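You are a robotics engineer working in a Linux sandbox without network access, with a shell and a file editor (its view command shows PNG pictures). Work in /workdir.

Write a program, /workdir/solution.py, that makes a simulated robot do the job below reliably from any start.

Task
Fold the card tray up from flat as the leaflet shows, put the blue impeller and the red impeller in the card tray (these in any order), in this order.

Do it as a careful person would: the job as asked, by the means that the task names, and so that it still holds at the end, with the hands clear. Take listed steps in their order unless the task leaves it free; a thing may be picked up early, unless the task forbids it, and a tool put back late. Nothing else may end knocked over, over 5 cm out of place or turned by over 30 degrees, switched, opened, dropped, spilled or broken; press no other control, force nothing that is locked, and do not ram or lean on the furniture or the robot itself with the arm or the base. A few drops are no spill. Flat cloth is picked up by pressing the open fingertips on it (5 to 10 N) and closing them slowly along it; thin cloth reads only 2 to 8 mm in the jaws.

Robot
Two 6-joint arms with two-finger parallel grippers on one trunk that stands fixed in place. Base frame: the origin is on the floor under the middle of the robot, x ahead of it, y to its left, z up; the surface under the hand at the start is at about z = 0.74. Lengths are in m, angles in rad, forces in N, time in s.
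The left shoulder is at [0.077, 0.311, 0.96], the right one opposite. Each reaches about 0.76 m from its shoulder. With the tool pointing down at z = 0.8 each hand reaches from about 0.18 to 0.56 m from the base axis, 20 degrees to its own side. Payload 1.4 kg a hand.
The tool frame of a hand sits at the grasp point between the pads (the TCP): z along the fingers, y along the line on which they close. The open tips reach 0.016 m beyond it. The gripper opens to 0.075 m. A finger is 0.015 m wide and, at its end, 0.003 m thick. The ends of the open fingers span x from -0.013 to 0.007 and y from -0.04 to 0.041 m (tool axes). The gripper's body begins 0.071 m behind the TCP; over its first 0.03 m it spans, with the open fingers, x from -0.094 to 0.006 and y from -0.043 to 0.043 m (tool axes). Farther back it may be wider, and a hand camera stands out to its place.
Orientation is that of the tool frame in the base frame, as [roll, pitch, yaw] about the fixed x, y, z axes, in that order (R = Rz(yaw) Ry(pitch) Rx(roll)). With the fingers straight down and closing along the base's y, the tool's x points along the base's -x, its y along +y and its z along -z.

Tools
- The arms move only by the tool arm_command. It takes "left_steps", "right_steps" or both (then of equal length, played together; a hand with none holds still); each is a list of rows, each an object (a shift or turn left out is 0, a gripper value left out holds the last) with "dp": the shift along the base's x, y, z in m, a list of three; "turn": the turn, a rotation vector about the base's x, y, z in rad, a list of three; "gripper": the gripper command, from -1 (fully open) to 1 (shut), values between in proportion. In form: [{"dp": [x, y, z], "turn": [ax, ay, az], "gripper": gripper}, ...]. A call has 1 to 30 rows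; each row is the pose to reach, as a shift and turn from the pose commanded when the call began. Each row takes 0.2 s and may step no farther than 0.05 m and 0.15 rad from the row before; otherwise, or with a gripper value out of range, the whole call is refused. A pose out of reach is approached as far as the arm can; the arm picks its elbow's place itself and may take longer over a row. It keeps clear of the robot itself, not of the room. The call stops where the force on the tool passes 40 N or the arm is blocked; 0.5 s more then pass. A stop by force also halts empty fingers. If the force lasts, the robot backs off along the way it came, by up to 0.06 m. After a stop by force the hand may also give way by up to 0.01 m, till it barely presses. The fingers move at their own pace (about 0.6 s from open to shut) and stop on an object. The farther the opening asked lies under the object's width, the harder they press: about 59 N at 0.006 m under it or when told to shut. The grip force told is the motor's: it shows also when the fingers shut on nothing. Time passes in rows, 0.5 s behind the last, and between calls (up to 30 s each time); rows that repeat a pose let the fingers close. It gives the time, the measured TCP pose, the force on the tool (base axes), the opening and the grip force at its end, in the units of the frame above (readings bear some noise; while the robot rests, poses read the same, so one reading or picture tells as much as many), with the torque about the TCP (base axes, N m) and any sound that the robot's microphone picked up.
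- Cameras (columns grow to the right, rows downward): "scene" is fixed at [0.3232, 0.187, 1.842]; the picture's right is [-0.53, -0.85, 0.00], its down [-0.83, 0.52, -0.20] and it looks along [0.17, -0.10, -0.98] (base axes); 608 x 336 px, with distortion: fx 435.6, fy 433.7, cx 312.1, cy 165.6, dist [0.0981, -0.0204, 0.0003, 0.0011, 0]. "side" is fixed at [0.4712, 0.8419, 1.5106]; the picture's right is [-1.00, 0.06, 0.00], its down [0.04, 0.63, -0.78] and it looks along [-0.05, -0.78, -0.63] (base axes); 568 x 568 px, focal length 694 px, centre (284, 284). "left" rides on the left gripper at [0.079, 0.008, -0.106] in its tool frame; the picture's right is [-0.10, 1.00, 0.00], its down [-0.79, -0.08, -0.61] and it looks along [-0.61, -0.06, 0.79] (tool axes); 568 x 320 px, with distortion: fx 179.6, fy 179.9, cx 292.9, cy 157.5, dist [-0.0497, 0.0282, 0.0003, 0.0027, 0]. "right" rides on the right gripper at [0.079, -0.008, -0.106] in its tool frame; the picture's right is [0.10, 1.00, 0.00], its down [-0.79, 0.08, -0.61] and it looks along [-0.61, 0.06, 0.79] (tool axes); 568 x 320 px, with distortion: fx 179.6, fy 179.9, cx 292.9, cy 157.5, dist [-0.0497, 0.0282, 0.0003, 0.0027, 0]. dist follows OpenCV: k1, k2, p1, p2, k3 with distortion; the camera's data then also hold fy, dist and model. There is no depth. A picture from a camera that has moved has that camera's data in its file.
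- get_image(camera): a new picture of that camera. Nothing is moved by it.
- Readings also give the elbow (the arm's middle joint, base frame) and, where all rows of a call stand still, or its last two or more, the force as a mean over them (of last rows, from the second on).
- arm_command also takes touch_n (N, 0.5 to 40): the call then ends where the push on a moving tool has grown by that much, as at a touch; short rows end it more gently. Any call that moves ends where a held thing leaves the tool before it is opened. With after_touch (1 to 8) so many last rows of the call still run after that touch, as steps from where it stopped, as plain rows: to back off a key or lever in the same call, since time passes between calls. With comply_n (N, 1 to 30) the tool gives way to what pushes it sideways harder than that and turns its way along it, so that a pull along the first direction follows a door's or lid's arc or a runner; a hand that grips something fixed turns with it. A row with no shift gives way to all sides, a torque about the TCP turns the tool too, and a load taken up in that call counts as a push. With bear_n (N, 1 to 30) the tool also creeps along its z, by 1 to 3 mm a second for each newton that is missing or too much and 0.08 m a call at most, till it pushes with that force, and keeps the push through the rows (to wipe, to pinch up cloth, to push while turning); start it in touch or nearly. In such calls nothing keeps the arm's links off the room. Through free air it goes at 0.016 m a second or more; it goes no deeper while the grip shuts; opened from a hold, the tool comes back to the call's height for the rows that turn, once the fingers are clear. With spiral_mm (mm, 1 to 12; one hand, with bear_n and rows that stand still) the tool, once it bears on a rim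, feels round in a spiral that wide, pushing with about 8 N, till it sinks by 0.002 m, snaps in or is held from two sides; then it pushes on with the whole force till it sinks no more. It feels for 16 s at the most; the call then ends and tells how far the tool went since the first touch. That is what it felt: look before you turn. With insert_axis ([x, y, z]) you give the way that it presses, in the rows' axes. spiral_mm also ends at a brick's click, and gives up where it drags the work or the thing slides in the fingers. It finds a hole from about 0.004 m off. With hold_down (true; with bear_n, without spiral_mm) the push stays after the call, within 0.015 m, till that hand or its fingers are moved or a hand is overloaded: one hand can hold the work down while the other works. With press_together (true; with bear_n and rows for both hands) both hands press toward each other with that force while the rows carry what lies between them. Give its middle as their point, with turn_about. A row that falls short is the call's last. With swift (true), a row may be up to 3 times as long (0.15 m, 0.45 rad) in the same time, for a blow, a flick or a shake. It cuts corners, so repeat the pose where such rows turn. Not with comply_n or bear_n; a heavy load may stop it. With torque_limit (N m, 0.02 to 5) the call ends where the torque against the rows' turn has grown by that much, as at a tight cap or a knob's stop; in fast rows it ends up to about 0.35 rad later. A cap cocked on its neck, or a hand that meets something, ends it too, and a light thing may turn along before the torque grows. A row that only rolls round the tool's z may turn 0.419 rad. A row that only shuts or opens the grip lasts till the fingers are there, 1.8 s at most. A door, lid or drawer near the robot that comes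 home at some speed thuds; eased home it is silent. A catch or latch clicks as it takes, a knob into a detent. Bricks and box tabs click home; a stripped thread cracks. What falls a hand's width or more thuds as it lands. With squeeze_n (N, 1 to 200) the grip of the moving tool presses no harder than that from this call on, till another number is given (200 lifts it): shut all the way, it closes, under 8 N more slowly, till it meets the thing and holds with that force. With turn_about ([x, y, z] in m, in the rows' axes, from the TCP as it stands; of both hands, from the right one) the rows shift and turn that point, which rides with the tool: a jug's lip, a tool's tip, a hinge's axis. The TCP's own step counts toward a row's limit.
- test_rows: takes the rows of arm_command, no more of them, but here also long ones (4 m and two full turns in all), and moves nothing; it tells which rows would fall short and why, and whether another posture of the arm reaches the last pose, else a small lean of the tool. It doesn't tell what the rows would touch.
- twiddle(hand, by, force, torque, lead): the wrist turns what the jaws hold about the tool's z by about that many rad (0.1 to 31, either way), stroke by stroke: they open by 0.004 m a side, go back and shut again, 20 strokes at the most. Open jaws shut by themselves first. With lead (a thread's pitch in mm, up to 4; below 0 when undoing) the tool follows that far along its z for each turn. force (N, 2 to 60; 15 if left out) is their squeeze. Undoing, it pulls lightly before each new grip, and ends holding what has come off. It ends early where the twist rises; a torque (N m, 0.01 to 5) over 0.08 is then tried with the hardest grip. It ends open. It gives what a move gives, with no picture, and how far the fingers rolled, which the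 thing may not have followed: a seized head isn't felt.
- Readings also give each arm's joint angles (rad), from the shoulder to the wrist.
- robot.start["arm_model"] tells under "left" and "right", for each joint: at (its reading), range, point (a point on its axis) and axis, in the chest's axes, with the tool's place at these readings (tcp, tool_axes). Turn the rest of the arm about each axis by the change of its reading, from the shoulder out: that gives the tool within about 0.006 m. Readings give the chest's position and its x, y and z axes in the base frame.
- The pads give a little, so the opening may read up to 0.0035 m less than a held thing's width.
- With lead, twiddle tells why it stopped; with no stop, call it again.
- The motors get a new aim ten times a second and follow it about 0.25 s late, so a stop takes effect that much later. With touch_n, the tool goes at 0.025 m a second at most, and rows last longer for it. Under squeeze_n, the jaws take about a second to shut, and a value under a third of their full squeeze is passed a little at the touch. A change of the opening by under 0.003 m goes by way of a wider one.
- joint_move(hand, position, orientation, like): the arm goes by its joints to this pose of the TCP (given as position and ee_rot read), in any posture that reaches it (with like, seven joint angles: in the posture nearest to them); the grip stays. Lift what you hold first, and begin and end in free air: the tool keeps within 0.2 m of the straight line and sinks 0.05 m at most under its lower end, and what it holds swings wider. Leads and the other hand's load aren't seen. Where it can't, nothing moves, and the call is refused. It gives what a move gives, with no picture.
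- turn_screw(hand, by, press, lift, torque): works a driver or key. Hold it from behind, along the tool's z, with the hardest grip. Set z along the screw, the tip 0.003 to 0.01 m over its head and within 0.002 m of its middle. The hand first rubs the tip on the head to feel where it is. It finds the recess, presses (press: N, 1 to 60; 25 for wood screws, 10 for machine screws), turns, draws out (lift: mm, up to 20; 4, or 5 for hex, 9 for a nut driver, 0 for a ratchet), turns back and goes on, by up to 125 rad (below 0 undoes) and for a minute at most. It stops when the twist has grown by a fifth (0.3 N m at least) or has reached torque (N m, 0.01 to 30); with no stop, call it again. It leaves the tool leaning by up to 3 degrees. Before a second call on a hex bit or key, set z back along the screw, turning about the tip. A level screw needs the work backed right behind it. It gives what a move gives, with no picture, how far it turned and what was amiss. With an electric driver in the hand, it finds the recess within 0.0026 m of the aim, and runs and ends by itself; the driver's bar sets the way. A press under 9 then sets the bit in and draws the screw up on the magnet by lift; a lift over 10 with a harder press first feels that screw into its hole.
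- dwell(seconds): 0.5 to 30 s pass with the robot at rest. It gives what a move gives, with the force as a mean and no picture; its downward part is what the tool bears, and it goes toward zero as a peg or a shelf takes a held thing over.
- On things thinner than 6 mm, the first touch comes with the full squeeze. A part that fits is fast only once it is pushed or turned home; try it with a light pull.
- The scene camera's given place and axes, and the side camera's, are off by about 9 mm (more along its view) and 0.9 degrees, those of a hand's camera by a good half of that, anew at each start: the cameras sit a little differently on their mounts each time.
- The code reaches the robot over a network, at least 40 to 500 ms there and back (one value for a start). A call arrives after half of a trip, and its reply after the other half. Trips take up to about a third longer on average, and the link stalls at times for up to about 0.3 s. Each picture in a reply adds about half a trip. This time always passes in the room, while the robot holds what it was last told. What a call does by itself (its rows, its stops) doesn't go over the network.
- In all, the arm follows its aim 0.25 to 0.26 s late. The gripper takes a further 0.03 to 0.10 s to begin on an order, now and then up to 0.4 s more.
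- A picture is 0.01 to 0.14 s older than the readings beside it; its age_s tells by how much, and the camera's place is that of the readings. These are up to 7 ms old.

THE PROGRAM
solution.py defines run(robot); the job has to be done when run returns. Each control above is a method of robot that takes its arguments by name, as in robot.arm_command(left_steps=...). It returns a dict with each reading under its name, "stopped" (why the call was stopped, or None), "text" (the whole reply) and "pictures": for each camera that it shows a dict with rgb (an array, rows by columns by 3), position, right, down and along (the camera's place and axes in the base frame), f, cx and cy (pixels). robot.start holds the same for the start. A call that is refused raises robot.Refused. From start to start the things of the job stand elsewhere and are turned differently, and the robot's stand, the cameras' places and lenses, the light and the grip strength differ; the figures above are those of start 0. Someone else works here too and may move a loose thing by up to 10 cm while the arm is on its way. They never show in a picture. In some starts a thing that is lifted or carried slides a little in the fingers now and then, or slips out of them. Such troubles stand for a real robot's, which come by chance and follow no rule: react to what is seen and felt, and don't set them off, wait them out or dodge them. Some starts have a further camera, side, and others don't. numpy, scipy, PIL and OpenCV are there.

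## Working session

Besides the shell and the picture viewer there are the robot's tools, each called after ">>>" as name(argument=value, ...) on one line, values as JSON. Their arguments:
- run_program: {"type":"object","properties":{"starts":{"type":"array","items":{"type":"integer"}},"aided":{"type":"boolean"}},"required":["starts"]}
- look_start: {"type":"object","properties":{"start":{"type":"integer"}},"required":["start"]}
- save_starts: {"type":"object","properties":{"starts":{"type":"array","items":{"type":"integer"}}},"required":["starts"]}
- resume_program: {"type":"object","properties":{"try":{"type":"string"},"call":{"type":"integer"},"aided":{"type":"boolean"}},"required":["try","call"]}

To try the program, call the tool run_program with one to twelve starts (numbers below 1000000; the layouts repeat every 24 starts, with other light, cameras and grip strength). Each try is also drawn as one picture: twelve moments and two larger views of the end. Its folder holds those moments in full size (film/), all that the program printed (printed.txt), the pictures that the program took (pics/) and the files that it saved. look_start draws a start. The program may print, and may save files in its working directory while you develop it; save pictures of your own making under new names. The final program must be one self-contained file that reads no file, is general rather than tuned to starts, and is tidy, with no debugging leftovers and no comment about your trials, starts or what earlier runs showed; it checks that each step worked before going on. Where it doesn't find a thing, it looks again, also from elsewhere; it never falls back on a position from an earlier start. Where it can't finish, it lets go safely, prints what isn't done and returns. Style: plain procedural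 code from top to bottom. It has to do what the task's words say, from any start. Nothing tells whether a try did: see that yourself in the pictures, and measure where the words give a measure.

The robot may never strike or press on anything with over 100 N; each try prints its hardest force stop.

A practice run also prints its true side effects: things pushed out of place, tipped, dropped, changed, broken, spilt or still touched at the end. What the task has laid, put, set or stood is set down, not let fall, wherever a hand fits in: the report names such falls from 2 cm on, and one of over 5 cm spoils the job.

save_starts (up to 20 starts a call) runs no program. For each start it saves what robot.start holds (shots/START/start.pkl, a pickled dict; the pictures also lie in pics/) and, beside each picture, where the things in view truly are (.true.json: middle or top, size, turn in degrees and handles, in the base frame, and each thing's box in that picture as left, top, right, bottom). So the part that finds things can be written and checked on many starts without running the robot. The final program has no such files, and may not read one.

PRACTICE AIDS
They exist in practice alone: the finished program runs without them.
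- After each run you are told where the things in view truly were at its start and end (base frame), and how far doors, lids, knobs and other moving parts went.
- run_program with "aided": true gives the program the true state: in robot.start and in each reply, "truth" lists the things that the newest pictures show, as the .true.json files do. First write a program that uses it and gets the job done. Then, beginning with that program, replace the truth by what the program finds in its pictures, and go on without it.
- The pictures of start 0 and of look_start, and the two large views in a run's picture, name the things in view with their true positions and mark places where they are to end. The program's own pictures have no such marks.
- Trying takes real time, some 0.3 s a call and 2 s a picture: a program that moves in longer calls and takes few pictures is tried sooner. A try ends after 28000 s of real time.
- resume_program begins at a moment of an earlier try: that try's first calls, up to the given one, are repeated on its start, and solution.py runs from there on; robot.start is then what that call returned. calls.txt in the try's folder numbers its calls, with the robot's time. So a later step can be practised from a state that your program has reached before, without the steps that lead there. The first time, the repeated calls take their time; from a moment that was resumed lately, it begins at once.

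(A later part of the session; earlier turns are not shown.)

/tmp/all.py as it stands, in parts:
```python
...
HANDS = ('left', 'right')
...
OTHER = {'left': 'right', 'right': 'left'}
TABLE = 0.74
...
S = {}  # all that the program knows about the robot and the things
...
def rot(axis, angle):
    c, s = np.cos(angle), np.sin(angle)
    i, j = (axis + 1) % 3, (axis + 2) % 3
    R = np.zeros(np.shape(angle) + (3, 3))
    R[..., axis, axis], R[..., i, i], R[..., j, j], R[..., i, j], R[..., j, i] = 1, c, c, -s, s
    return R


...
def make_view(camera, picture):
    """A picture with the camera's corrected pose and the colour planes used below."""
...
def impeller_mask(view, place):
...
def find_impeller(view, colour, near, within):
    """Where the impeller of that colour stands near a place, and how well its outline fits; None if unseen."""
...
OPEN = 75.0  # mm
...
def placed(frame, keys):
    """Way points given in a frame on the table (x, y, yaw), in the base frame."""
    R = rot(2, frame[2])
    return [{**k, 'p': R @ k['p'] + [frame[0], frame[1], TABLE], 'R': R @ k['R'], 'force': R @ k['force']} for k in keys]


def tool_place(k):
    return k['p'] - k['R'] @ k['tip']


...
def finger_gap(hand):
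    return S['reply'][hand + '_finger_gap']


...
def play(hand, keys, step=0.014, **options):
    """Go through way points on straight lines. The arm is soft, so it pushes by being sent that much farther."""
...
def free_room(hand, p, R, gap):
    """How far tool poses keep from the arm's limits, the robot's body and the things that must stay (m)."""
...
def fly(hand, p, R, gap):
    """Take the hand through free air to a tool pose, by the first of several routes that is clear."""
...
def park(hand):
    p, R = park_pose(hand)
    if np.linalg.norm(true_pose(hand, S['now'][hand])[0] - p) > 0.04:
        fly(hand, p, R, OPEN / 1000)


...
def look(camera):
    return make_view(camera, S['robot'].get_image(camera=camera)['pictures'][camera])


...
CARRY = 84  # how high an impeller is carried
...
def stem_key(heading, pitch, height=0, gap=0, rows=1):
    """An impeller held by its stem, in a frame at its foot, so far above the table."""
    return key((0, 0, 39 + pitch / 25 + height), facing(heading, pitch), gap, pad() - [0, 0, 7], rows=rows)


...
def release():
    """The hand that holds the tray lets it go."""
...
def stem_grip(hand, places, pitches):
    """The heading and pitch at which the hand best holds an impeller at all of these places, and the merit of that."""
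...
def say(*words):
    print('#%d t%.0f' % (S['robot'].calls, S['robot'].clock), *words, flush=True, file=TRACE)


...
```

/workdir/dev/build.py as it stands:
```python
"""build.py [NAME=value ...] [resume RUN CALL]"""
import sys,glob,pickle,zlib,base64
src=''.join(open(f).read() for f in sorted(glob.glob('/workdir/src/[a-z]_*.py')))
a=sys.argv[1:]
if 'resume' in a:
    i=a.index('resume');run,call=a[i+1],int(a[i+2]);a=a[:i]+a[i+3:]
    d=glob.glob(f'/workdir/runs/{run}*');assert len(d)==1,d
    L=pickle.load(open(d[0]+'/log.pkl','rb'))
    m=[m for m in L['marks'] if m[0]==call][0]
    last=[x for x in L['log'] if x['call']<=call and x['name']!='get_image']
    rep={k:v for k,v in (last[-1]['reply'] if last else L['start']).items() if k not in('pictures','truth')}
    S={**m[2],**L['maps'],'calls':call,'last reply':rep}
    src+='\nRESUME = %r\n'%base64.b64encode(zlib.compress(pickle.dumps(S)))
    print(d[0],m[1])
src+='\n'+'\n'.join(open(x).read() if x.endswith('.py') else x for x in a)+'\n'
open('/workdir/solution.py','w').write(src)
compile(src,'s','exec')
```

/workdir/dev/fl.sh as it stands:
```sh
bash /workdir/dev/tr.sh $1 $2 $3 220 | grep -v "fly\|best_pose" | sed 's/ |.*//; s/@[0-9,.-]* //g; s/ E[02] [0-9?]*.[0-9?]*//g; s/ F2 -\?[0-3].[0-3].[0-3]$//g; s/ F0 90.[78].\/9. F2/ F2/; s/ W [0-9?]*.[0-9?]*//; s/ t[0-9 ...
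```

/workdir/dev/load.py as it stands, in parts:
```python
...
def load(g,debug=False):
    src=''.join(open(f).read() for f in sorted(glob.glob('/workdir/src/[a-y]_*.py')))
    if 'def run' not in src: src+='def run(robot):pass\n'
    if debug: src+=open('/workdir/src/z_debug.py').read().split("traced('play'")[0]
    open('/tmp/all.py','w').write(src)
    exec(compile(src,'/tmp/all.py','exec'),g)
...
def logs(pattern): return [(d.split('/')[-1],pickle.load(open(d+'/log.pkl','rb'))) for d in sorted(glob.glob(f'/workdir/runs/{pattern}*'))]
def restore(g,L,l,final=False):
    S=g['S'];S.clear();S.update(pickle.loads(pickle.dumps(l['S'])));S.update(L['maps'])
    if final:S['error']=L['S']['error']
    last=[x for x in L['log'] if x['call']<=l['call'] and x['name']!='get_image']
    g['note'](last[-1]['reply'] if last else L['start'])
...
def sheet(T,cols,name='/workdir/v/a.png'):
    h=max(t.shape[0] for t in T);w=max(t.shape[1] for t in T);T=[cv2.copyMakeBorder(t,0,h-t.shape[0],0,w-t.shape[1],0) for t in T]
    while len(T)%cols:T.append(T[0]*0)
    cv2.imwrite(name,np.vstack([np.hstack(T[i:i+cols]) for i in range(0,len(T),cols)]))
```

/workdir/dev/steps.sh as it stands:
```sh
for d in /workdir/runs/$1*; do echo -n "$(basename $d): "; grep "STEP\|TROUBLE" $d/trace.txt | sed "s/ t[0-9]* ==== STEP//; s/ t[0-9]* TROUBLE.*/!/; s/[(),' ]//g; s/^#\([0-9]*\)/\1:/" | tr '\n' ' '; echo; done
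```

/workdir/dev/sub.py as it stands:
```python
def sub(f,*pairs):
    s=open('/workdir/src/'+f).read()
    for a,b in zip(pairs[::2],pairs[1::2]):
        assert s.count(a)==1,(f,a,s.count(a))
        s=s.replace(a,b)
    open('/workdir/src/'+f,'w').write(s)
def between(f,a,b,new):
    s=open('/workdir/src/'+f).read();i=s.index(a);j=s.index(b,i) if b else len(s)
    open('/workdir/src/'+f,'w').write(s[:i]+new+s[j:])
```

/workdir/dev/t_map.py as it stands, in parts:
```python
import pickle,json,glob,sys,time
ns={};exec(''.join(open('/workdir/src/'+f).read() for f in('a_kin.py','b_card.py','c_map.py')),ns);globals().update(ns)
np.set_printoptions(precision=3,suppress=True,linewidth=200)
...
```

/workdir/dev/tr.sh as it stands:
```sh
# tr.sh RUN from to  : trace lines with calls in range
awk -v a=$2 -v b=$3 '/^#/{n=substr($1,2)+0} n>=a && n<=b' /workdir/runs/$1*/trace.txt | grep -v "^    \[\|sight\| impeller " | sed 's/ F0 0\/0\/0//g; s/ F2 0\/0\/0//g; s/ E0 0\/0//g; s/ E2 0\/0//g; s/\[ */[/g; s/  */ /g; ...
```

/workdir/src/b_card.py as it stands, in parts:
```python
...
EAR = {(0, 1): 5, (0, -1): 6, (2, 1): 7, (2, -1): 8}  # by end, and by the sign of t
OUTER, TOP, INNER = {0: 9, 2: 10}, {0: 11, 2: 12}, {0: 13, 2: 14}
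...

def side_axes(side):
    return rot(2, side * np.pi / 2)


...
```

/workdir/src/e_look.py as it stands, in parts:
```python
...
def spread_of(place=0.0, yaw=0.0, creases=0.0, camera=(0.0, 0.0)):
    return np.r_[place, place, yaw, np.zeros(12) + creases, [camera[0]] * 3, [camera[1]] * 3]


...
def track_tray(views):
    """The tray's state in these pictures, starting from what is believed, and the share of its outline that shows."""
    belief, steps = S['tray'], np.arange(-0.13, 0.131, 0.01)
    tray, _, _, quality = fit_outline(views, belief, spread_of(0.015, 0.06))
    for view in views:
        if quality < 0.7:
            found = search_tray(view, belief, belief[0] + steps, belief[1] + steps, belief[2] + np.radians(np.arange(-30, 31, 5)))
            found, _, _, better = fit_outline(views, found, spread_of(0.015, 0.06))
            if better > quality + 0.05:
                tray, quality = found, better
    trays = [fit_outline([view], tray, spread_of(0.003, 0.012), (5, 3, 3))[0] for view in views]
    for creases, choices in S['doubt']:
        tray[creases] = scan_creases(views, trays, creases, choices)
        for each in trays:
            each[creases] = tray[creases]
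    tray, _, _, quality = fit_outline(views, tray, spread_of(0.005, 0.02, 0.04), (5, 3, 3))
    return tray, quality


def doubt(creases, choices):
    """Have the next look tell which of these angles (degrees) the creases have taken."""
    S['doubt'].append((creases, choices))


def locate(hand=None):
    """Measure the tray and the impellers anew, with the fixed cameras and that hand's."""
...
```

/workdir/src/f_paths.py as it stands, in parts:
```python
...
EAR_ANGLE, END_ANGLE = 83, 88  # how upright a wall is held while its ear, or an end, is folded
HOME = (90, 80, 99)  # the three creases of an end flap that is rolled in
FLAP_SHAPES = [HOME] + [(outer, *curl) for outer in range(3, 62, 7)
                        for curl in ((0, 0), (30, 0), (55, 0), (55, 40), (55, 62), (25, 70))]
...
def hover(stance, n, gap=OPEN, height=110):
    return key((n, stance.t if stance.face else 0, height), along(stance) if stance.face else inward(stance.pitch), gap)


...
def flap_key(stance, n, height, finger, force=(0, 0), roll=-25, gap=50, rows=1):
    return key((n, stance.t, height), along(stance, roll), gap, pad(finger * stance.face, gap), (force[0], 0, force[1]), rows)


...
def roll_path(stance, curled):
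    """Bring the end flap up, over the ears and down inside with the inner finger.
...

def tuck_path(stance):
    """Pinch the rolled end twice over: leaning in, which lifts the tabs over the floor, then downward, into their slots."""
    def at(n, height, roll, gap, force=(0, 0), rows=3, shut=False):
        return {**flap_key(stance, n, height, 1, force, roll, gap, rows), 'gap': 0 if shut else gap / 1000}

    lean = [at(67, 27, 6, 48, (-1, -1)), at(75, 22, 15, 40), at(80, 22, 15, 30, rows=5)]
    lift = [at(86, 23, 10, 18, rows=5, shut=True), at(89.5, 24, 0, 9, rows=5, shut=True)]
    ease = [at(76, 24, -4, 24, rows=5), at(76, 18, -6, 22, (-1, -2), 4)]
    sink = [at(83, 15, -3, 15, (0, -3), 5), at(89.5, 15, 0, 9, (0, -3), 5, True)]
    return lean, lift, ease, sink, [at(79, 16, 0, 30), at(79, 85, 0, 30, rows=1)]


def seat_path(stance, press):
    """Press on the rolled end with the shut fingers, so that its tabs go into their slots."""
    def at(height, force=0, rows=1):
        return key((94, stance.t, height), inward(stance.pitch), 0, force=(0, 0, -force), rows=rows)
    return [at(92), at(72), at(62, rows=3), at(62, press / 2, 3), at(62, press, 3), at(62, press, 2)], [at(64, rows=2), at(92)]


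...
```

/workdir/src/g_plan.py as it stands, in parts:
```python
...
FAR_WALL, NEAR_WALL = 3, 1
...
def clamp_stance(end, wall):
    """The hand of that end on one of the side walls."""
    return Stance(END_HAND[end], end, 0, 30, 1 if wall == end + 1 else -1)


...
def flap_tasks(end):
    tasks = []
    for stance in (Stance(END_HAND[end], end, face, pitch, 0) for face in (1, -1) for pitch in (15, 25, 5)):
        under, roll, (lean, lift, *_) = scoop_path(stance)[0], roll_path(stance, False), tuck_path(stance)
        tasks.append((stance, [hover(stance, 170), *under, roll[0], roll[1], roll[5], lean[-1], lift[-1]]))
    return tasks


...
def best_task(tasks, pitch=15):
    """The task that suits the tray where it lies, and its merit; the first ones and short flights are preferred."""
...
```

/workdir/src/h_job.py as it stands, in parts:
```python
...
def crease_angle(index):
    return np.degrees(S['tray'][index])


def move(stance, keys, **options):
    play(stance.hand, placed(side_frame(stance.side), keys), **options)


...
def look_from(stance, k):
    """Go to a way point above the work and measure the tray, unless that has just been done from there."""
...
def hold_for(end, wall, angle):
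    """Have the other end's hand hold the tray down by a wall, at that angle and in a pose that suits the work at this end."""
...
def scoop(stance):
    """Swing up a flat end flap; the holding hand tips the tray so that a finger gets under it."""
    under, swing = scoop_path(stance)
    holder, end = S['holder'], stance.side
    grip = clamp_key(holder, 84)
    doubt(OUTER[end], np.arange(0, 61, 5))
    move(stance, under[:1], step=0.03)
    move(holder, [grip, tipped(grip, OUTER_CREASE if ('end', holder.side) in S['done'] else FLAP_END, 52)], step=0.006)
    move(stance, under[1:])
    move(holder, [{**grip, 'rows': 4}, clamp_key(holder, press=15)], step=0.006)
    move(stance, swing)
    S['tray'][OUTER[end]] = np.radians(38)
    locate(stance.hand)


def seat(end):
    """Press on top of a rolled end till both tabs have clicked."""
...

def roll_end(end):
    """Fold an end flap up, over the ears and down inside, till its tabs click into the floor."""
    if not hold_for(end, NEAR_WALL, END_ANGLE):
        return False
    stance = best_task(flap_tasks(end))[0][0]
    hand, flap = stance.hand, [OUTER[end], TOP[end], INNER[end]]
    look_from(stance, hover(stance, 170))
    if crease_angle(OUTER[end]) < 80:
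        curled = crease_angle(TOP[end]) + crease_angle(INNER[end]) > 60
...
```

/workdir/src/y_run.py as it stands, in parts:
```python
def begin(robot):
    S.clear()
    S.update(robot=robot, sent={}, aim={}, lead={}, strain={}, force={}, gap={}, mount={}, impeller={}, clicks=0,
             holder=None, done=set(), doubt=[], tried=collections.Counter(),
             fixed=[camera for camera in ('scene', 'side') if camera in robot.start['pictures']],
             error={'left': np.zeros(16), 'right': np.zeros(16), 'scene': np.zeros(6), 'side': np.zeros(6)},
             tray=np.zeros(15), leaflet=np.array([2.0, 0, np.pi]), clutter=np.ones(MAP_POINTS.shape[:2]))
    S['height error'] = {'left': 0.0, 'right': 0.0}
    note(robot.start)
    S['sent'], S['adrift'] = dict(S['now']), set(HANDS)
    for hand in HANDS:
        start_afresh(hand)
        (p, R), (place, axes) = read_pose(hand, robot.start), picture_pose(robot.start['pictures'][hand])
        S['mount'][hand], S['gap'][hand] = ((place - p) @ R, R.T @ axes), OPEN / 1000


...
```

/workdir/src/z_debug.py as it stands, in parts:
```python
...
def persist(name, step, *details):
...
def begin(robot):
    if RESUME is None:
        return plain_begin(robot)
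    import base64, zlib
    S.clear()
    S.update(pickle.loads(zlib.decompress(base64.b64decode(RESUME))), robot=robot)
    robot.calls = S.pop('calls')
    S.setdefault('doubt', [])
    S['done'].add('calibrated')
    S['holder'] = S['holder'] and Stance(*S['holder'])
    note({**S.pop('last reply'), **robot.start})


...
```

```bash
cd /workdir; bash dev/steps.sh 048; bash dev/fl.sh 048_start0 325 420 | head -90
```

```text
048_start0: 0:calibrated 56:up1 69:up1 78:up1 88:fetch 107:up3 121:up3 130:wall3 137:! 141:wall3 148:! 152:wall3 169:wall1 187:ear23 209:ear21 233:ear03 257:ear01 281:end0 310:end2 354:end2 366:end2 378:blue 394:red 
048_start1: 0:calibrated 42:up1 55:up1 64:up1 73:fetch 81:fetch 98:up3 112:up3 121:up3 130:wall3 149:wall1 169:ear23 192:ear21 216:ear03 240:ear01 264:end0 296:end2 341:end2 353:end2 365:blue 377:! 381:blue 390:! 394:blue 403:! 407:blue 416:! 420:blue 429:! 
048_start2: 0:calibrated 56:up3 64:up3 78:up3 87:wall3 99:up1 112:up1 121:up1 130:up1 139:up1 142:! 147:up1 160:wall1 173:ear23 196:ear21 220:ear03 244:ear01 268:end0 297:end2 337:blue 353:red 
048_start3: 0:calibrated 56:up3 69:up3 78:up3 87:wall3 99:up1 112:up1 121:up1 130:up1 139:up1 148:wall1 151:! 155:wall1 162:! 166:wall1 186:ear23 210:ear21 234:ear03 258:ear01 282:end0 311:end2 351:blue 367:red 
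048_start4: 0:calibrated 56:up1 69:up1 78:up1 87:fetch 95:! 99:fetch 106:! 110:fetch 127:up3 143:up3 152:wall3 169:wall1 187:ear23 209:ear21 233:ear03 257:ear01 281:end0 307:end2 344:blue 360:red 
048_start5: 0:calibrated 55:up3 68:up3 77:wall3 89:up1 102:up1 111:up1 120:up1 129:up1 138:wall1 151:ear23 173:ear21 197:ear03 221:ear01 245:end0 274:end2 317:blue 334:red 
048_start6: 0:calibrated 50:up1 58:up1 71:up1 80:up1 89:fetch 102:up3 116:up3 125:wall3 142:wall1 160:ear23 182:ear21 206:ear03 230:ear01 254:end0 283:end2 320:blue 336:red 
048_start7: 0:calibrated 51:up3 65:up3 74:wall3 87:up1 101:up1 110:up1 119:up1 128:up1 137:wall1 158:ear23 181:ear21 205:ear03 229:ear01 253:end0 282:end2 322:blue 338:red 348:red 
048_start8: 0:calibrated 50:up3 63:up3 72:wall3 79:! 83:wall3 100:up1 113:up1 122:up1 131:up1 140:up1 149:wall1 152:! 156:wall1 175:ear23 199:ear21 223:ear03 247:ear01 271:end0 303:end2 344:blue 360:red 
048_start9: 0:calibrated 49:up3 57:up3 71:up3 80:wall3 83:! 88:wall3 95:! 99:wall3 106:! 110:wall3 117:! 121:wall3 129:wall3 136:! 
#326 LOOK q0.77 [0 0 -1] {5: (81, 89), 9: (102, 89)}
#327 r [-240 0 45] err [0 0 -1] F [0 0 0] gap 70.0/0 F0 90/80/99
#328 l [62 65 40] err [2 2 -1] F [0 0 2] gap 2.0/59 F0 90/80/99
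#329 r [-192 0 14] err [0 1 0] F [0 0 0] gap 70.0/0 F0 90/80/99
#330 l [56 63 33] err [3 -1 -2] F [0 0 -16] gap 2.0/59 F2 12/6/6
#331 r [-214 0 112] err [0 2 -2] F [0 0 0] gap 50.2/0 F2 38/8/1
#334 LOOK q0.66 [-1 0 0] {6: (81, 89), 9: (110, 89)}
#335 r [-214 0 112] err [0 3 -2] F [0 0 0] gap 50.2/0 F2 38/8/1
#336 r [-60 0 37] err [11 -1 5] F [0 0 -1] gap 50.2/0 F2 90/99/17
#337 r [-80 0 22] err [7 -4 4] F [-1 0 -2] gap 33.0/1 F2 90/98/58
#338 r [-90 0 24] err [0 -6 8] F [1 0 -4] gap 8.3/36 F2 90/59/121
#339 r [-76 0 18] err [0 -2 -1] F [1 1 -1] gap 24.4/1 F2 88/74/88
#340 r [-90 0 15] err [1 -1 0] F [0 0 -2] gap 8.3/59 F2 90/70/110
#341 r [-76 0 18] err [0 4 -5] F [0 0 1] gap 24.4/0 F2 90/70/109
#342 r [-90 0 15] err [-1 7 -8] F [-1 0 2] gap 8.3/59 F2 90/72/108
#343 r [-79 0 16] err [-2 5 -7] F [0 0 2] gap 30.4/0 F2 90/70/107
#344 r [-150 0 110] err [0 1 0] F [0 0 1] gap 74.9/0 F2 90/70/107
#347 LOOK q0.64 [0 -3 -1] {6: (79, 89), 8: (79, 89), 9: (103, 89), 12: (79, 69), 14: (99, 107)}
#349 r [-94 0 62] err [1 2 1] F [0 0 -12] gap 0.0/45 F2 90/70/106
#350 r [-94 0 92] err [1 1 2] F [0 0 -1] gap 0.0/45 F2 90/70/107
#351 r [-94 -30 62] err [0 1 0] F [0 0 -15] gap 0.0/45 F2 90/71/106
#352 r [-94 -30 92] err [-1 0 0] F [0 0 1] gap 0.0/45 F2 90/70/106
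#353 r [-94 30 62] err [0 2 1] F [0 0 -17] gap 0.0/45 F2 90/70/106
#354 r [-94 30 92] err [-1 1 1] F [0 0 -1] gap 0.0/45 F2 90/70/106
#354 ==== -> False
#354 ==== STEP ('end', 2)
#355 l [56 63 33] err [4 -2 -2] F [0 0 -16] gap 2.0/60 F2 90/70/106
#359 LOOK q0.68 [0 -5 -1] {6: (77, 89), 8: (81, 89), 9: (103, 89), 12: (78, 69), 14: (99, 106)}
#361 r [-94 0 62] err [1 2 -1] F [0 0 -11] gap 0.0/40 F2 50/55/65
#362 r [-94 0 92] err [1 0 2] F [0 0 -1] gap 0.0/40 F2 50/55/64
#363 r [-94 -30 62] err [0 1 -1] F [0 0 -15] gap 0.0/40 F2 50/56/64
#364 r [-94 -30 92] err [-1 1 0] F [0 0 0] gap 0.0/40 F2 50/56/64
#365 r [-94 30 62] err [-1 1 -1] F [0 0 -15] gap 0.0/40 F2 50/56/65
#366 r [-94 30 92] err [-1 0 2] F [0 0 -1] gap 0.0/40 F2 49/56/64
#366 ==== -> False
#366 ==== STEP ('end', 2)
#367 l [56 63 33] err [5 -2 -2] F [-1 0 -16] gap 2.0/59 F2 49/56/64
#371 LOOK q0.56 [2 -35 -1] {6: (77, 89), 9: (105, 89), 10: (92, 49), 12: (78, 55), 14: (98, 64)}
#373 r [-94 0 62] err [-10 6 -15] F [1 1 -4] gap 0.0/45 F2 36/65/58
#374 r [-94 0 92] err [-1 0 1] F [0 0 -1] gap 0.0/44 F2 39/56/58
#375 r [-94 -30 62] err [-14 13 -31] F [1 2 0] gap 0.0/44 F2 15/67/76
#376 r [-94 -30 92] err [-4 0 0] F [0 0 0] gap 0.0/45 F2 30/56/64
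#377 r [-94 30 62] err [-13 17 -28] F [1 2 1] gap 0.0/44 F2 16/64/75
#378 r [-94 30 92] err [-2 0 -1] F [1 0 -1] gap 0.0/45 F2 30/56/64
#378 ==== -> True
#378 ==== STEP blue
#379 l [56 63 33] err [3 3 -4] F [0 0 1] gap 36.0/0 F2 30/55/64
#380 l [56 65 95] err [0 -1 1] F [0 0 -1] gap 36.0/0 F2 30/55/64
#384 r pick to [-250 -71 62] err [-2 -3 1] F [0 0 -1] gap 43.6/0 F2 30/55/64
#385 r pick to [-250 -71 40] err [-2 2 -3] F [0 0 2] gap 10.6/59 F2 30/55/64
#386 r pick to [-250 -71 124] err [-3 3 -3] F [0 0 2] gap 10.6/58 F2 30/55/64
#388 LOOK q0.79 [-1 0 0] {6: (79, 89), 9: (103, 89), 10: (87, 29), 12: (77, 55), 14: (98, 64)}
#389 r set_down to [-36 0 124] err [-2 4 -5] F [0 0 2] gap 10.6/59 F2 30/55/64
#390 r set_down to [-36 0 41] err [-1 5 1] F [0 -1 -1] gap 10.6/59 F2 30/55/64
#391 r set_down to [-36 0 124] err [1 1 -1] F [0 0 0] gap 32.3/0 F2 30/55/64
#391 set down ('right', 'blue', np.float64(17.458418836966633), 15, array([0.379, -0.079]), 3)
#394 LOOK q0.82 [-1 0 0] {10: (87, 29), 12: (76, 55), 14: (98, 64)}
#394 ==== -> True
#394 ==== STEP red
#397 l pick to [343 -262 62] err [-1 -4 11] F [0 0 -1] gap 43.9/0 F2 30/55/64
#398 l pick to [343 -262 40] err [-2 1 -3] F [0 1 1] gap 10.6/59 F2 30/55/64
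#399 l pick to [343 -262 124] err [-2 6 -8] F [0 -1 1] gap 10.6/59 F2 30/55/64
#401 LOOK q0.82 [-1 0 0] {5: (80, 89), 6: (82, 89), 9: (101, 89), 10: (87, 29), 12: (75, 55), 14: (98, 64)}
#402 l set_down to [36 0 124] err [3 4 -6] F [0 0 3] gap 10.6/59 F2 30/55/64
#403 l set_down to [36 0 41] err [-1 1 3] F [-1 -1 -2] gap 10.6/59 F2 30/55/64
#404 l set_down to [36 0 124] err [0 1 0] F [0 0 0] gap 32.3/0 F2 30/55/64
#404 set down ('left', 'red', np.float64(-18.357669074400974), 32, array([0.374, -0.007]), 3)
#407 LOOK q0.84 [-1 0 0] {10: (87, 29), 12: (74, 55), 14: (98, 64)}
#407 ==== -> True
#407 end; wall 1198 s, cpu 40 s 00:00:50
```

```bash
cd /workdir; cp -r src bak/src_050; cd dev; python3 - <<'E'
from sub import *
between('f_paths.py','def tuck_path(stance):','def seat_path','''def tuck_path(stance):
    """Pinch the rolled end leaning in, which lifts its tabs over the floor; then wipe down it, so that they enter their slots."""
    def at(n, height, roll, gap, force=(0, 0), rows=5):
        return {**flap_key(stance, n, height, 1, force, roll, gap, rows), 'gap': gap / 1000 if gap > 20 else 0}

    lean = [at(67, 27, 6, 48, (-1, -1), 3), at(75, 22, 15, 40, rows=3)]
    lift = [at(80, 22, 15, 30), at(86, 23, 10, 18), at(89.5, 24, 0, 9)]
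    wipe = [at(89.5, height, 0, 9, (0, -force), 4) for height, force in ((26, 0), (24, 4), (20, 8), (16, 8), (12, 8), (14, 0))]
    return lean, lift, wipe, [at(79, 16, 0, 30, rows=3), at(79, 85, 0, 30, rows=1)]


''')
sub('g_plan.py','roll[5], lean[-1], lift[-1]]','roll[5], lift[0], lift[-1]]')
sub('h_job.py','''    doubt(OUTER[end], np.arange(0, 61, 5))
''','''    doubt(flap_creases(end), [(outer, 0, 0) for outer in range(0, 61, 5)] + [(5, top, 0) for top in (20, 30, 40, 55)])
''')
between('h_job.py','def roll_end(end):',None,'''def tuck(stance):
    """Work the tabs of a rolled end into their slots. False if the fingers do not find its three layers between them."""
    _, lift, wipe, leave = tuck_path(stance)
    for _ in range(2):
        move(stance, lift)
        rolled = finger_gap(stance.hand) > 0.006
        if rolled:
            move(stance, wipe, squeeze_n=7)
        move(stance, leave[:1], squeeze_n=200)
        if S['clicks'] >= 2 or not rolled:
            break
    move(stance, leave[1:] + [hover(stance, 150)], step=0.025)
    return rolled


def refold_ears(end):
    """Fold in again an ear that stands out over the flap; True if there was one."""
    for wall in (FAR_WALL, NEAR_WALL):
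        if crease_angle(EAR[end, clamp_stance(end, wall).t]) < 72:
            S['done'].discard(('ear', end, wall))
            persist(('ear', end, wall), fold_ear, end, wall)
            return True
    return False


def roll_end(end):
    """Fold an end flap up, over the ears and down inside, till both its tabs have clicked into the floor."""
    if not hold_for(end, NEAR_WALL, END_ANGLE):
        return False
    stance = best_task(flap_tasks(end))[0][0]
    flap, ears, (lean, _, _, leave) = flap_creases(end), [EAR[end, 1], EAR[end, -1]], tuck_path(stance)
    if crease_angle(OUTER[end]) < 25:
        for ear in ears:
            doubt(ear, np.arange(47, 93, 5))
    look_from(stance, hover(stance, 170))
    if crease_angle(OUTER[end]) < 25 and refold_ears(end):
        return False
    curled = crease_angle(TOP[end]) + crease_angle(INNER[end]) > 60
    if not curled and crease_angle(OUTER[end]) < 25:
        scoop(stance)
        if crease_angle(OUTER[end]) < 25:
            return False
    doubt(flap, FLAP_SHAPES)
    if crease_angle(OUTER[end]) < 80:
        roll, S['clicks'] = roll_path(stance, curled), 0
        move(stance, roll[:1], step=0.025)
        move(stance, roll[1:] + lean)
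    else:
        move(stance, leave[::-1], step=0.025)
    S['tray'][flap] = np.radians(HOME)
    if not tuck(stance):
        S['doubt'] = [(flap, FLAP_SHAPES[1:])]
    elif S['clicks'] < 2:
        locate(stance.hand)
        doubt(flap, FLAP_SHAPES)
        if crease_angle(OUTER[end]) >= 80:
            seat(end)
    if S['clicks'] < 2:
        return False
    S['tray'][flap + ears], S['give'][flap + ears], S['doubt'] = np.radians([*HOME, 89, 89]), 0, []
    return True


''')
sub('b_card.py','''def side_axes(side):''','''def flap_creases(end):
    return [OUTER[end], TOP[end], INNER[end]]


def side_axes(side):''')
sub('e_look.py','spread_of(0.005, 0.02, 0.04)',"spread_of(0.005, 0.02, S['give'][3:])")
sub('y_run.py',"tray=np.zeros(15), leaflet","tray=np.zeros(15), give=np.full(15, 0.04), leaflet")
sub('z_debug.py',"    S.setdefault('doubt', [])\n","    S.setdefault('doubt', [])\n    S.setdefault('give', np.full(15, 0.04))\n")
E
cd ..; bash dev/tr.sh 048_start1 365 400 200; cat dev/t_imp2.py
```

```text
#365 t648 r [-94 30 92] err [0 -1 1] F [0 0 -2] gap 0.0/41 @391,-9,82.7 W 89/91 E0 ?/? E2 75/78 F0 90/80/99 F2 4/32/-1
#365 t648 ==== -> True
#365 t648 ==== STEP blue
#366 t650 l [56 63 33] err [-1 1 -4] F [1 0 2] gap 35.9/0 @389,-9,82.1 W 89/91 E0 ?/? E2 75/78 F0 90/80/99 F2 4/32/-1
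#367 t651 l [56 65 95] err [-1 2 -1] F [0 0 0] gap 35.9/0 @389,-9,82.1 W 89/91 E0 ?/? E2 75/78 F0 90/80/99 F2 4/32/-1
#368 t655 fly left @389,-9,82.1 W 89/91 E0 ?/? E2 75/78 F0 90/80/99 F2 4/32/-1
#369 t658 fly right @389,-9,82.0 W 89/91 E0 ?/? E2 75/78 F0 ?/80/? F2 4/32/-1
#371 t661 r pick to [-225 -426 63] err [-1 0 0] F [0 -1 0] gap 44.1/0 @389,-9,82.0 W ?/91 E0 ?/? E2 75/? F0 ?/?/? F2 4/32/-1
#372 t664 r pick to [-225 -426 41] err [1 -2 3] F [0 -2 -1] gap 0.0/46 @389,-9,82.0 W ?/91 E0 ?/? E2 75/? F0 ?/?/? F2 4/32/-1
#373 t666 r pick to [-225 -426 51] err [-1 3 -15] F [0 4 3] gap 44.5/0 @389,-9,82.0 W ?/91 E0 ?/? E2 75/? F0 ?/?/? F2 4/32/-1
#374 t670 r pick to [-224 -435 41] err [1 1 -2] F [0 -1 0] gap 0.0/42 @389,-9,82.0 W ?/91 E0 ?/? E2 75/? F0 ?/?/? F2 4/32/-1
#375 t672 r pick to [-224 -435 51] err [1 3 -15] F [0 2 2] gap 44.1/0 @389,-9,82.0 W ?/91 E0 ?/? E2 75/? F0 ?/?/? F2 4/32/-1
#376 t675 r pick to [-227 -418 41] err [1 1 -5] F [0 1 1] gap 0.0/45 @389,-9,82.0 W ?/91 E0 ?/? E2 75/? F0 ?/?/? F2 4/32/-1
#377 t677 r pick to [-227 -418 51] err [1 2 -7] F [0 1 1] gap 43.7/0 @389,-9,82.0 W ?/91 E0 ?/? E2 75/? F0 ?/?/? F2 4/32/-1
#379 t683 fly right @389,-9,82.0 W ?/? E0 ?/? E2 ?/? F0 ?/?/? F2 ?/32/-1
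#381 t683 LOOK q0.88 [0 2 1] {12: (-2, 32)} | true @389,-9,82.0 W ?/? E0 ?/? E2 ?/? F0 ?/?/? F2 ?/32/-1
#381 t683 ==== STEP blue
#382 t688 fly right @389,-9,82.0 W 89/91 E0 ?/? E2 75/78 F0 ?/?/? F2 4/32/-1
#384 t690 r pick to [-227 -439 63] err [-1 0 0] F [0 1 0] gap 43.7/0 @389,-9,82.0 W ?/91 E0 ?/? E2 75/? F0 ?/?/? F2 4/32/-1
#385 t694 r pick to [-227 -439 41] err [0 -2 5] F [0 -1 -1] gap 0.0/46 @389,-9,82.0 W ?/91 E0 ?/? E2 75/? F0 ?/?/? F2 4/32/-1
#386 t696 r pick to [-227 -439 51] err [-1 3 -13] F [0 1 1] gap 44.1/0 @389,-9,82.0 W ?/91 E0 ?/? E2 75/? F0 ?/?/? F2 4/32/-1
#387 t699 r pick to [-226 -448 41] err [1 1 1] F [1 -4 -2] gap 0.0/46 @389,-9,82.0 W ?/91 E0 ?/? E2 75/? F0 ?/?/? F2 4/32/-1
#388 t701 r pick to [-226 -448 51] err [0 4 -13] F [0 2 2] gap 44.1/0 @389,-9,82.0 W ?/91 E0 ?/? E2 75/? F0 ?/?/? F2 4/32/-1
#389 t704 r pick to [-228 -431 41] err [0 6 -14] F [0 4 3] gap 0.0/46 @389,-9,82.0 W ?/91 E0 ?/? E2 75/? F0 ?/?/? F2 4/32/-1
#390 t706 r pick to [-228 -431 51] err [1 1 -5] F [0 2 1] gap 44.5/0 @389,-9,82.0 W ?/91 E0 ?/? E2 75/? F0 ?/?/? F2 4/32/-1
#392 t713 fly right @389,-9,82.0 W ?/? E0 ?/? E2 ?/? F0 ?/?/? F2 ?/32/-1
#394 t713 LOOK q0.89 [0 2 1] {12: (-2, 32)} | true @389,-9,82.0 W ?/? E0 ?/? E2 ?/? F0 ?/?/? F2 ?/32/-1
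#394 t713 ==== STEP blue
#395 t717 fly right @389,-9,82.0 W 89/91 E0 ?/? E2 75/78 F0 ?/?/? F2 4/32/-1
#397 t720 r pick to [-233 -441 63] err [-1 3 -3] F [0 0 0] gap 44.1/0 @389,-9,82.0 W ?/91 E0 ?/? E2 75/? F0 ?/?/? F2 4/32/-1
#398 t723 r pick to [-233 -441 41] err [1 -1 2] F [0 2 1] gap 0.0/46 @389,-9,82.0 W ?/91 E0 ?/? E2 75/? F0 ?/?/? F2 4/32/-1
#399 t725 r pick to [-233 -441 51] err [0 3 -11] F [0 4 3] gap 44.1/0 @389,-9,82.0 W ?/91 E0 ?/? E2 75/? F0 ?/?/? F2 4/32/-1
#400 t728 r pick to [-232 -450 41] err [1 0 1] F [0 -5 -3] gap 0.0/43 @389,-9,82.0 W ?/91 E0 ?/? E2 75/? F0 ?/?/? F2 ?/32/-1
from load import *
load(globals(),True)
T=[]
for pat in sys.argv[1:]:
  for name,L in logs(pat):
    log=L['log'];off=np.r_[L['S'].get('offset',np.zeros(3))]
    for i,l in enumerate(log[:-3]):
        if l['name']!='get_image' or l['kw']['camera'] not in HANDS or log[i+1]['name']=='get_image' or l['call']<50 or 'calibrated' not in l['S']['done']: continue
        restore(globals(),L,l);c=l['kw']['camera'];v=make_view(c,l['reply']['pictures'][c])
        for t in l['reply'].get('truth') or []:
            if t['name'] in('blue impeller','red impeller'):
                col=t['name'].split()[0];tp=np.r_[t['centre'][:2],TABLE]
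                if np.linalg.norm(tp-v['p'])>0.42: continue
                f=find_impeller(v,col,tp,0.1)
                if not f: continue
                a=unit((tp-v['p'])*[1,1,0]);B=np.array([a,np.cross(UP,a)])
                sc=S['impeller'].get(col,tp*np.nan)
                print(name[4:],l['call'],c[0],col[0],tp[:2],'d %.0f h %.0f'%(np.linalg.norm((f[0]-v['p'])[:2])*1000,(v['p'][2]-TABLE)*1000),'hand',np.round(B@(f[0]-tp)*1000),'scene',np.round(B@(sc-tp)*1000),'off',np.round(B[:,:2]@off[:2]*1000),'%.2f'%f[1],'gap %.1f'%(log[i+2]['reply'][c+'_finger_gap']*1000))
                if name.endswith('start1'): T.append(v['rgb'][...,::-1])
sheet(T[:3],3)
```

```bash
cd /workdir/dev; python3 - <<'E'
import pickle
L=pickle.load(open('../runs/048_start1/log.pkl','rb'))
for l in L['log']:
    if 368<=l['call']<=392:
        t=[x for x in (l['reply'].get('truth') or []) if x['name']=='blue impeller']
        print(l['call'],l['name'],l['kw'].get('camera'),[ (x['centre'],x.get('size')) for x in t], l['reply'].get('right_position'), l['reply'].get('right_ee_rot'))
l=[l for l in L['log'] if l['name']=='get_image'][-1]
print(l['reply'].keys())
print(L['S']['offset'], L['S']['height error'])
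E
```

```text
368 arm_command None [([0.79, -0.288, 0.763], [0.056, 0.056, 0.047])] [0.3451, -0.1011, 0.8504] [-3.119, 0.129, -1.708]
369 arm_command None [([0.79, -0.288, 0.763], [0.056, 0.056, 0.047])] [0.6158, -0.2987, 0.8735] [-3.095, 0.417, -3.103]
370 get_image right [([0.79, -0.288, 0.763], [0.056, 0.056, 0.047])] None None
371 arm_command None [([0.79, -0.288, 0.763], [0.056, 0.056, 0.047])] [0.7679, -0.2914, 0.8104] [-3.091, 1.08, -3.112]
372 arm_command None [([0.79, -0.288, 0.763], [0.056, 0.056, 0.047])] [0.7703, -0.2903, 0.7911] [-3.091, 1.087, -3.11]
373 arm_command None [([0.79, -0.288, 0.763], [0.056, 0.056, 0.047])] [0.7653, -0.2908, 0.7841] [-3.091, 1.066, -3.112]
374 arm_command None [([0.799, -0.297, 0.763], [0.056, 0.056, 0.047])] [0.7767, -0.2892, 0.7868] [-3.096, 1.077, -3.112]
375 arm_command None [([0.799, -0.297, 0.763], [0.056, 0.056, 0.047])] [0.7742, -0.2893, 0.7847] [-3.096, 1.061, -3.112]
376 arm_command None [([0.799, -0.297, 0.763], [0.056, 0.056, 0.047])] [0.7592, -0.2895, 0.7836] [-3.096, 1.075, -3.112]
377 arm_command None [([0.799, -0.297, 0.763], [0.056, 0.056, 0.047])] [0.7583, -0.2895, 0.7921] [-3.096, 1.071, -3.112]
378 arm_command None [([0.799, -0.297, 0.763], [0.056, 0.056, 0.047])] [0.7577, -0.2911, 0.8785] [-3.096, 1.063, -3.114]
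379 arm_command None [([0.799, -0.297, 0.763], [0.056, 0.056, 0.047])] [0.2103, -0.4707, 1.0022] [-3.115, 0.056, 2.885]
380 get_image scene [([0.799, -0.297, 0.763], [0.056, 0.056, 0.047])] None None
381 get_image side [([0.799, -0.297, 0.763], [0.056, 0.056, 0.047])] None None
382 arm_command None [([0.799, -0.297, 0.763], [0.056, 0.056, 0.047])] [0.6146, -0.3061, 0.8725] [-3.094, 0.419, -3.136]
383 get_image right [([0.799, -0.297, 0.763], [0.056, 0.056, 0.047])] None None
384 arm_command None [([0.799, -0.297, 0.763], [0.056, 0.056, 0.047])] [0.777, -0.2983, 0.8103] [-3.084, 1.08, -3.121]
385 arm_command None [([0.799, -0.297, 0.763], [0.056, 0.056, 0.047])] [0.7797, -0.2976, 0.7935] [-3.081, 1.094, -3.122]
386 arm_command None [([0.799, -0.297, 0.763], [0.056, 0.056, 0.047])] [0.7743, -0.2975, 0.7864] [-3.082, 1.059, -3.123]
387 arm_command None [([0.802, -0.303, 0.763], [0.056, 0.056, 0.047])] [0.7857, -0.2962, 0.7906] [-3.084, 1.079, -3.122]
388 arm_command None [([0.802, -0.303, 0.763], [0.056, 0.056, 0.047])] [0.7831, -0.2967, 0.787] [-3.084, 1.065, -3.122]
389 arm_command None [([0.802, -0.303, 0.763], [0.056, 0.056, 0.047])] [0.7636, -0.2964, 0.775] [-3.084, 1.056, -3.121]
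390 arm_command None [([0.802, -0.303, 0.763], [0.056, 0.056, 0.047])] [0.7682, -0.2957, 0.794] [-3.084, 1.077, -3.121]
391 arm_command None [([0.802, -0.303, 0.763], [0.056, 0.056, 0.047])] [0.7678, -0.2957, 0.8805] [-3.084, 1.07, -3.12]
392 arm_command None [([0.802, -0.303, 0.763], [0.056, 0.056, 0.047])] [0.2115, -0.4728, 1.0029] [-3.119, 0.056, 2.888]
dict_keys(['stopped', 'text', 'taken', 'truth', 'pictures'])
[-0.00490164  0.00617868 -0.01536291] {'left': np.float64(-0.0023088035670763814), 'right': 0.0}
```

```bash
cd /workdir; cat dev/load.py; cat > dev/x8.py <<'E'
def put_in(colour):
    release()
    hand, place = 'right', S['impeller'][colour]
    (heading, pitch), merit = stem_grip(hand, [place[:2]], (15, 30, 45, 54, 62))
    say('grip', heading, pitch, merit)
    park(OTHER[hand])
    ahead = rot(2, np.radians(heading))[:, 0]
    above = placed(np.r_[place[:2], 0], [stem_key(heading, min(pitch, 25), CARRY)])[0]
    backs = tool_place(above) - np.arange(0.025, 0.2, 0.01)[:, None] * ahead
    room = free_room(hand, backs, np.array([above['R']] * len(backs)), OPEN / 1000)
    fly(hand, backs[np.argmax(np.minimum(room, 0.005))], above['R'], OPEN / 1000)
    found = find_impeller(look(hand), colour, place, 0.15)
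    say('found', found)
    frame = np.r_[found[0][:2], 0]
    play(hand, placed(frame, [stem_key(heading, pitch, 45, OPEN), stem_key(heading, pitch, 25, OPEN)]), step=0.025)
    look(hand); look('side')
    play(hand, placed(frame, [stem_key(heading, pitch, 0, 44, 4)]))
    look(hand); look('side')
    raise SystemExit
E
python3 dev/build.py dev/x8.py resume 048_start1 365
```

```text
import sys,glob,pickle,time,json;sys.path.insert(0,'/workdir/dev')
import numpy as np,cv2
from mock import *
np.set_printoptions(precision=3,suppress=True,linewidth=220)
def load(g,debug=False):
    src=''.join(open(f).read() for f in sorted(glob.glob('/workdir/src/[a-y]_*.py')))
    if 'def run' not in src: src+='def run(robot):pass\n'
    if debug: src+=open('/workdir/src/z_debug.py').read().split("traced('play'")[0]
    open('/tmp/all.py','w').write(src)
    exec(compile(src,'/tmp/all.py','exec'),g)
def runlog(n): return pickle.load(open(glob.glob(f'/workdir/runs/{int(n):03d}_*')[0]+'/log.pkl','rb'))
def logs(pattern): return [(d.split('/')[-1],pickle.load(open(d+'/log.pkl','rb'))) for d in sorted(glob.glob(f'/workdir/runs/{pattern}*'))]
def restore(g,L,l,final=False):
    S=g['S'];S.clear();S.update(pickle.loads(pickle.dumps(l['S'])));S.update(L['maps'])
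    if final:S['error']=L['S']['error']
    last=[x for x in L['log'] if x['call']<=l['call'] and x['name']!='get_image']
    g['note'](last[-1]['reply'] if last else L['start'])
def draw(g,v,tray,col=(0,255,0),im=None,k=1):
    if im is None: im=cv2.resize(v['rgb'][...,::-1],None,fx=k,fy=k,interpolation=cv2.INTER_CUBIC)
    i,flat,out,bare=g['contour'](v,tray);px=g['project'](v,g['rim_points'](tray,flat,g['RIM_PANEL'][i]));ok=g['sample'](v['free'],px)>0.5
    for p,b in zip(px[ok],bare[ok]):cv2.circle(im,tuple(int(x) for x in (p+0.5)*k),1 if b else 0,col,-1)
    return im
def sheet(T,cols,name='/workdir/v/a.png'):
    h=max(t.shape[0] for t in T);w=max(t.shape[1] for t in T);T=[cv2.copyMakeBorder(t,0,h-t.shape[0],0,w-t.shape[1],0) for t in T]
    while len(T)%cols:T.append(T[0]*0)
    cv2.imwrite(name,np.vstack([np.hstack(T[i:i+cols]) for i in range(0,len(T),cols)]))
/workdir/runs/048_start1 blue
```

>>> resume_program(try="048_start1", call=365, aided=true)

```text
start 1: the program ran to its end; ended at 664 s after 11 calls; force stops 0; side effects: none; picture: runs/051_start1/film.png
truly, at the start (base frame, m): card tray middle [0.511, 0.163, 0.741], turned -76.0 degrees; blue impeller middle [0.79, -0.288, 0.763], turned -27.0 degrees; card tray inside top [0.515, 0.164, 0.743], turned -76.0 degrees; red impeller middle [0.337, 0.317, 0.763], turned 174.0 degrees; card tray left front ear middle [0.395, 0.261, 0.741], turned to 0.0 degrees (shut 90.0, open 0.0); card tray front wall middle [0.423, 0.142, 0.741], turned to 0.0 degrees (shut 90.0, open 0.0); card tray left outer wall middle [0.481, 0.287, 0.741], turned to 0.0 degrees (shut 90.0, open 0.0); card tray left wall top middle [0.473, 0.319, 0.741], turned to 0.0 degrees (shut 90.0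, open 0.0); card tray left inner wall middle [0.465, 0.35, 0.741], turned to 0.0 degrees (shut 90.0, open 0.0); card tray right front ear middle [0.453, 0.023, 0.741], turned to 0.0 degrees (shut 90.0, open 0.0); card tray left back ear middle [0.569, 0.303, 0.741], turned to 0.0 degrees (shut 90.0, open 0.0); new disc middle [0.51, 0.44, 0.748], turned -82.0 degrees; card tray back wall middle [0.599, 0.185, 0.741], turned to 0.0 degrees (shut 90.0, open 0.0); card tray right outer wall middle [0.541, 0.039, 0.741], turned to 0.0 degrees (shut 90.0, open 0.0); card tray right wall top middle [0.549, 0.008, 0.741], turned to 0.0 degrees (shut 90.0, open 0.0); card tray right inner wall middle [0.556, -0.023, 0.741], turned to 0.0 degrees (shut 90.0, open 0.0)
truly, at the end (base frame, m): card tray middle [0.39, -0.007, 0.741], turned -98.0 degrees; blue impeller middle [0.79, -0.288, 0.763], turned -27.0 degrees; card tray inside top [0.394, -0.007, 0.743], turned -98.0 degrees; red impeller middle [0.308, 0.408, 0.763], turned 167.0 degrees; new disc middle [0.51, 0.44, 0.748], turned -82.0 degrees; leaflet middle [0.759, 0.091, 0.873], turned -85.0 degrees; card tray right back ear middle [0.41, -0.113, 0.769], turned to 74.7 degrees (shut 90.0, open 0.0); scrap tray middle [0.515, 0.61, 0.752], turned -90.0 degrees; card tray right inner wall middle [0.364, -0.19, 0.766], turned to -0.7 degrees (shut 90.0, open 0.0); card tray right wall top middle [0.368, -0.164, 0.748], turned to 31.9 degrees (shut 90.0, open 0.0); card tray back wall middle [0.45, -0.015, 0.771], turned to 91.3 degrees (shut 90.0, open 0.0); card tray right outer wall middle [0.372, -0.133, 0.744], turned to 4.1 degrees (shut 90.0, open 0.0)
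truly, parts that move: card tray left front ear turns from 90 (shut) to 0 (open) degrees: 0 at the start, 0 to 157 on the way, 89.5 at the end; card tray front wall turns from 90 (shut) to 0 (open) degrees: 0 at the start, 0 to 129.2 on the way, 88.7 at the end; card tray left outer wall turns from 90 (shut) to 0 (open) degrees: 0 at the start, -0.2 to 90.4 on the way, 89.6 at the end; card tray left wall top turns from 90 (shut) to 0 (open) degrees: 0 at the start, 0 to 99.4 on the way, 80.5 at the end; card tray left inner wall turns from 90 (shut) to 0 (open) degrees: 0 at the start, 0 to 120.5 on the way, 98.7 at the end; card tray right front ear turns from 90 (shut) to 0 (open) degrees: 0 at the start, 0 to 153.9 on the way, 78.1 at the end; card tray left back ear turns from 90 (shut) to 0 (open) degrees: 0 at the start, -33.4 to 157.7 on the way, 89.6 at the end; card tray back wall turns from 90 (shut) to 0 (open) degrees: 0 at the start, 0 to 150 on the way, 91.3 at the end
t 664 12 {('up', 1): 3, 'fetch': 2, ('up', 3): 3, ('end', 2): 3, 'blue': 2}
```

```bash
cd /workdir/dev; bash tr.sh 051 365 400 130; cat > t_close.py <<'E'
from load import *
load(globals(),True)
T=[]
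for name,L in logs(sys.argv[1]):
    for l in L['log']:
        if l['name']!='get_image': continue
        restore(globals(),L,l);c=l['kw']['camera'];v=make_view(c,l['reply']['pictures'][c])
        if c not in HANDS: continue
        im=cv2.resize(v['rgb'][...,::-1],None,fx=2,fy=2,interpolation=cv2.INTER_CUBIC)
        place=np.array([0.79,-0.288,TABLE])+np.r_[L['S']['offset'][:2],0]
        f=find_impeller(v,'blue',place,0.1); print(l['call'],v['p'],f)
        m=impeller_mask(v,place if not f else f[0]).astype(np.uint8)
        cs,_=cv2.findContours(cv2.resize(m,None,fx=2,fy=2),cv2.RETR_LIST,cv2.CHAIN_APPROX_NONE);cv2.drawContours(im,cs,-1,(0,255,0),1)
        cs,_=cv2.findContours(cv2.resize((v['free']>.5).astype(np.uint8),None,fx=2,fy=2),cv2.RETR_LIST,cv2.CHAIN_APPROX_NONE);cv2.drawContours(im,cs,-1,(0,0,255),1)
        T.append(im[100:560,330:830])
sheet(T,3)
E
python3 t_close.py 051
```

```text
#365 t648 ==== STEP blue
#366 t650 l [55 63 33] err [-1 3 -5] F [2 1 4] gap 35.9/0 @390,-7,82.1 W 89/91 E0 90/90 E2 75/78 F0 90/80/99 F2 4/32/-1
#367 t651 l [55 65 95] err [0 2 -2] F [0 0 1] gap 35.9/0 @390,-7,82.1 W 89/91 E0 90/90 E2 75/78 F0 90/80/99 F2 4/32/-1
#367 t651 grip 1.1585576562371596 62 0.0031137015247338987
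#368 t655 fly left @390,-7,82.1 W 89/91 E0 90/90 E2 75/78 F0 90/80/99 F2 4/32/-1
#369 t658 fly right @390,-7,82.0 W 89/91 E0 ?/90 E2 75/78 F0 ?/80/? F2 4/32/-1
#370 t658 found (array([0.777, -0.283, 0.74 ]), np.float64(0.7815468113975577))
#371 t661 r put_in to [-226 -426 66] err [0 2 -5] F [0 -1 0] gap 74.9/0 @390,-7,82.0 W ?/91 E0 ?/? E2 75/? F0 ?/?/? F2 4/32/-1
#374 t664 r put_in to [-226 -426 41] err [1 -1 1] F [0 -1 -1] gap 44.1/0 @390,-7,82.0 W ?/91 E0 ?/? E2 75/? F0 ?/?/? F2 4/32/-1
#376 t664 end; wall 25 s, cpu 1 s 00:57:59
370 [ 0.507 -0.301  0.935] (array([ 0.777, -0.283,  0.74 ]), np.float64(0.7815468113975577))
372 [ 0.638 -0.294  0.789] (array([ 0.763, -0.276,  0.74 ]), np.float64(0.6194916803803254))
375 [ 0.641 -0.293  0.768] (array([ 0.743, -0.279,  0.74 ]), np.float64(0.410196828868234))
```

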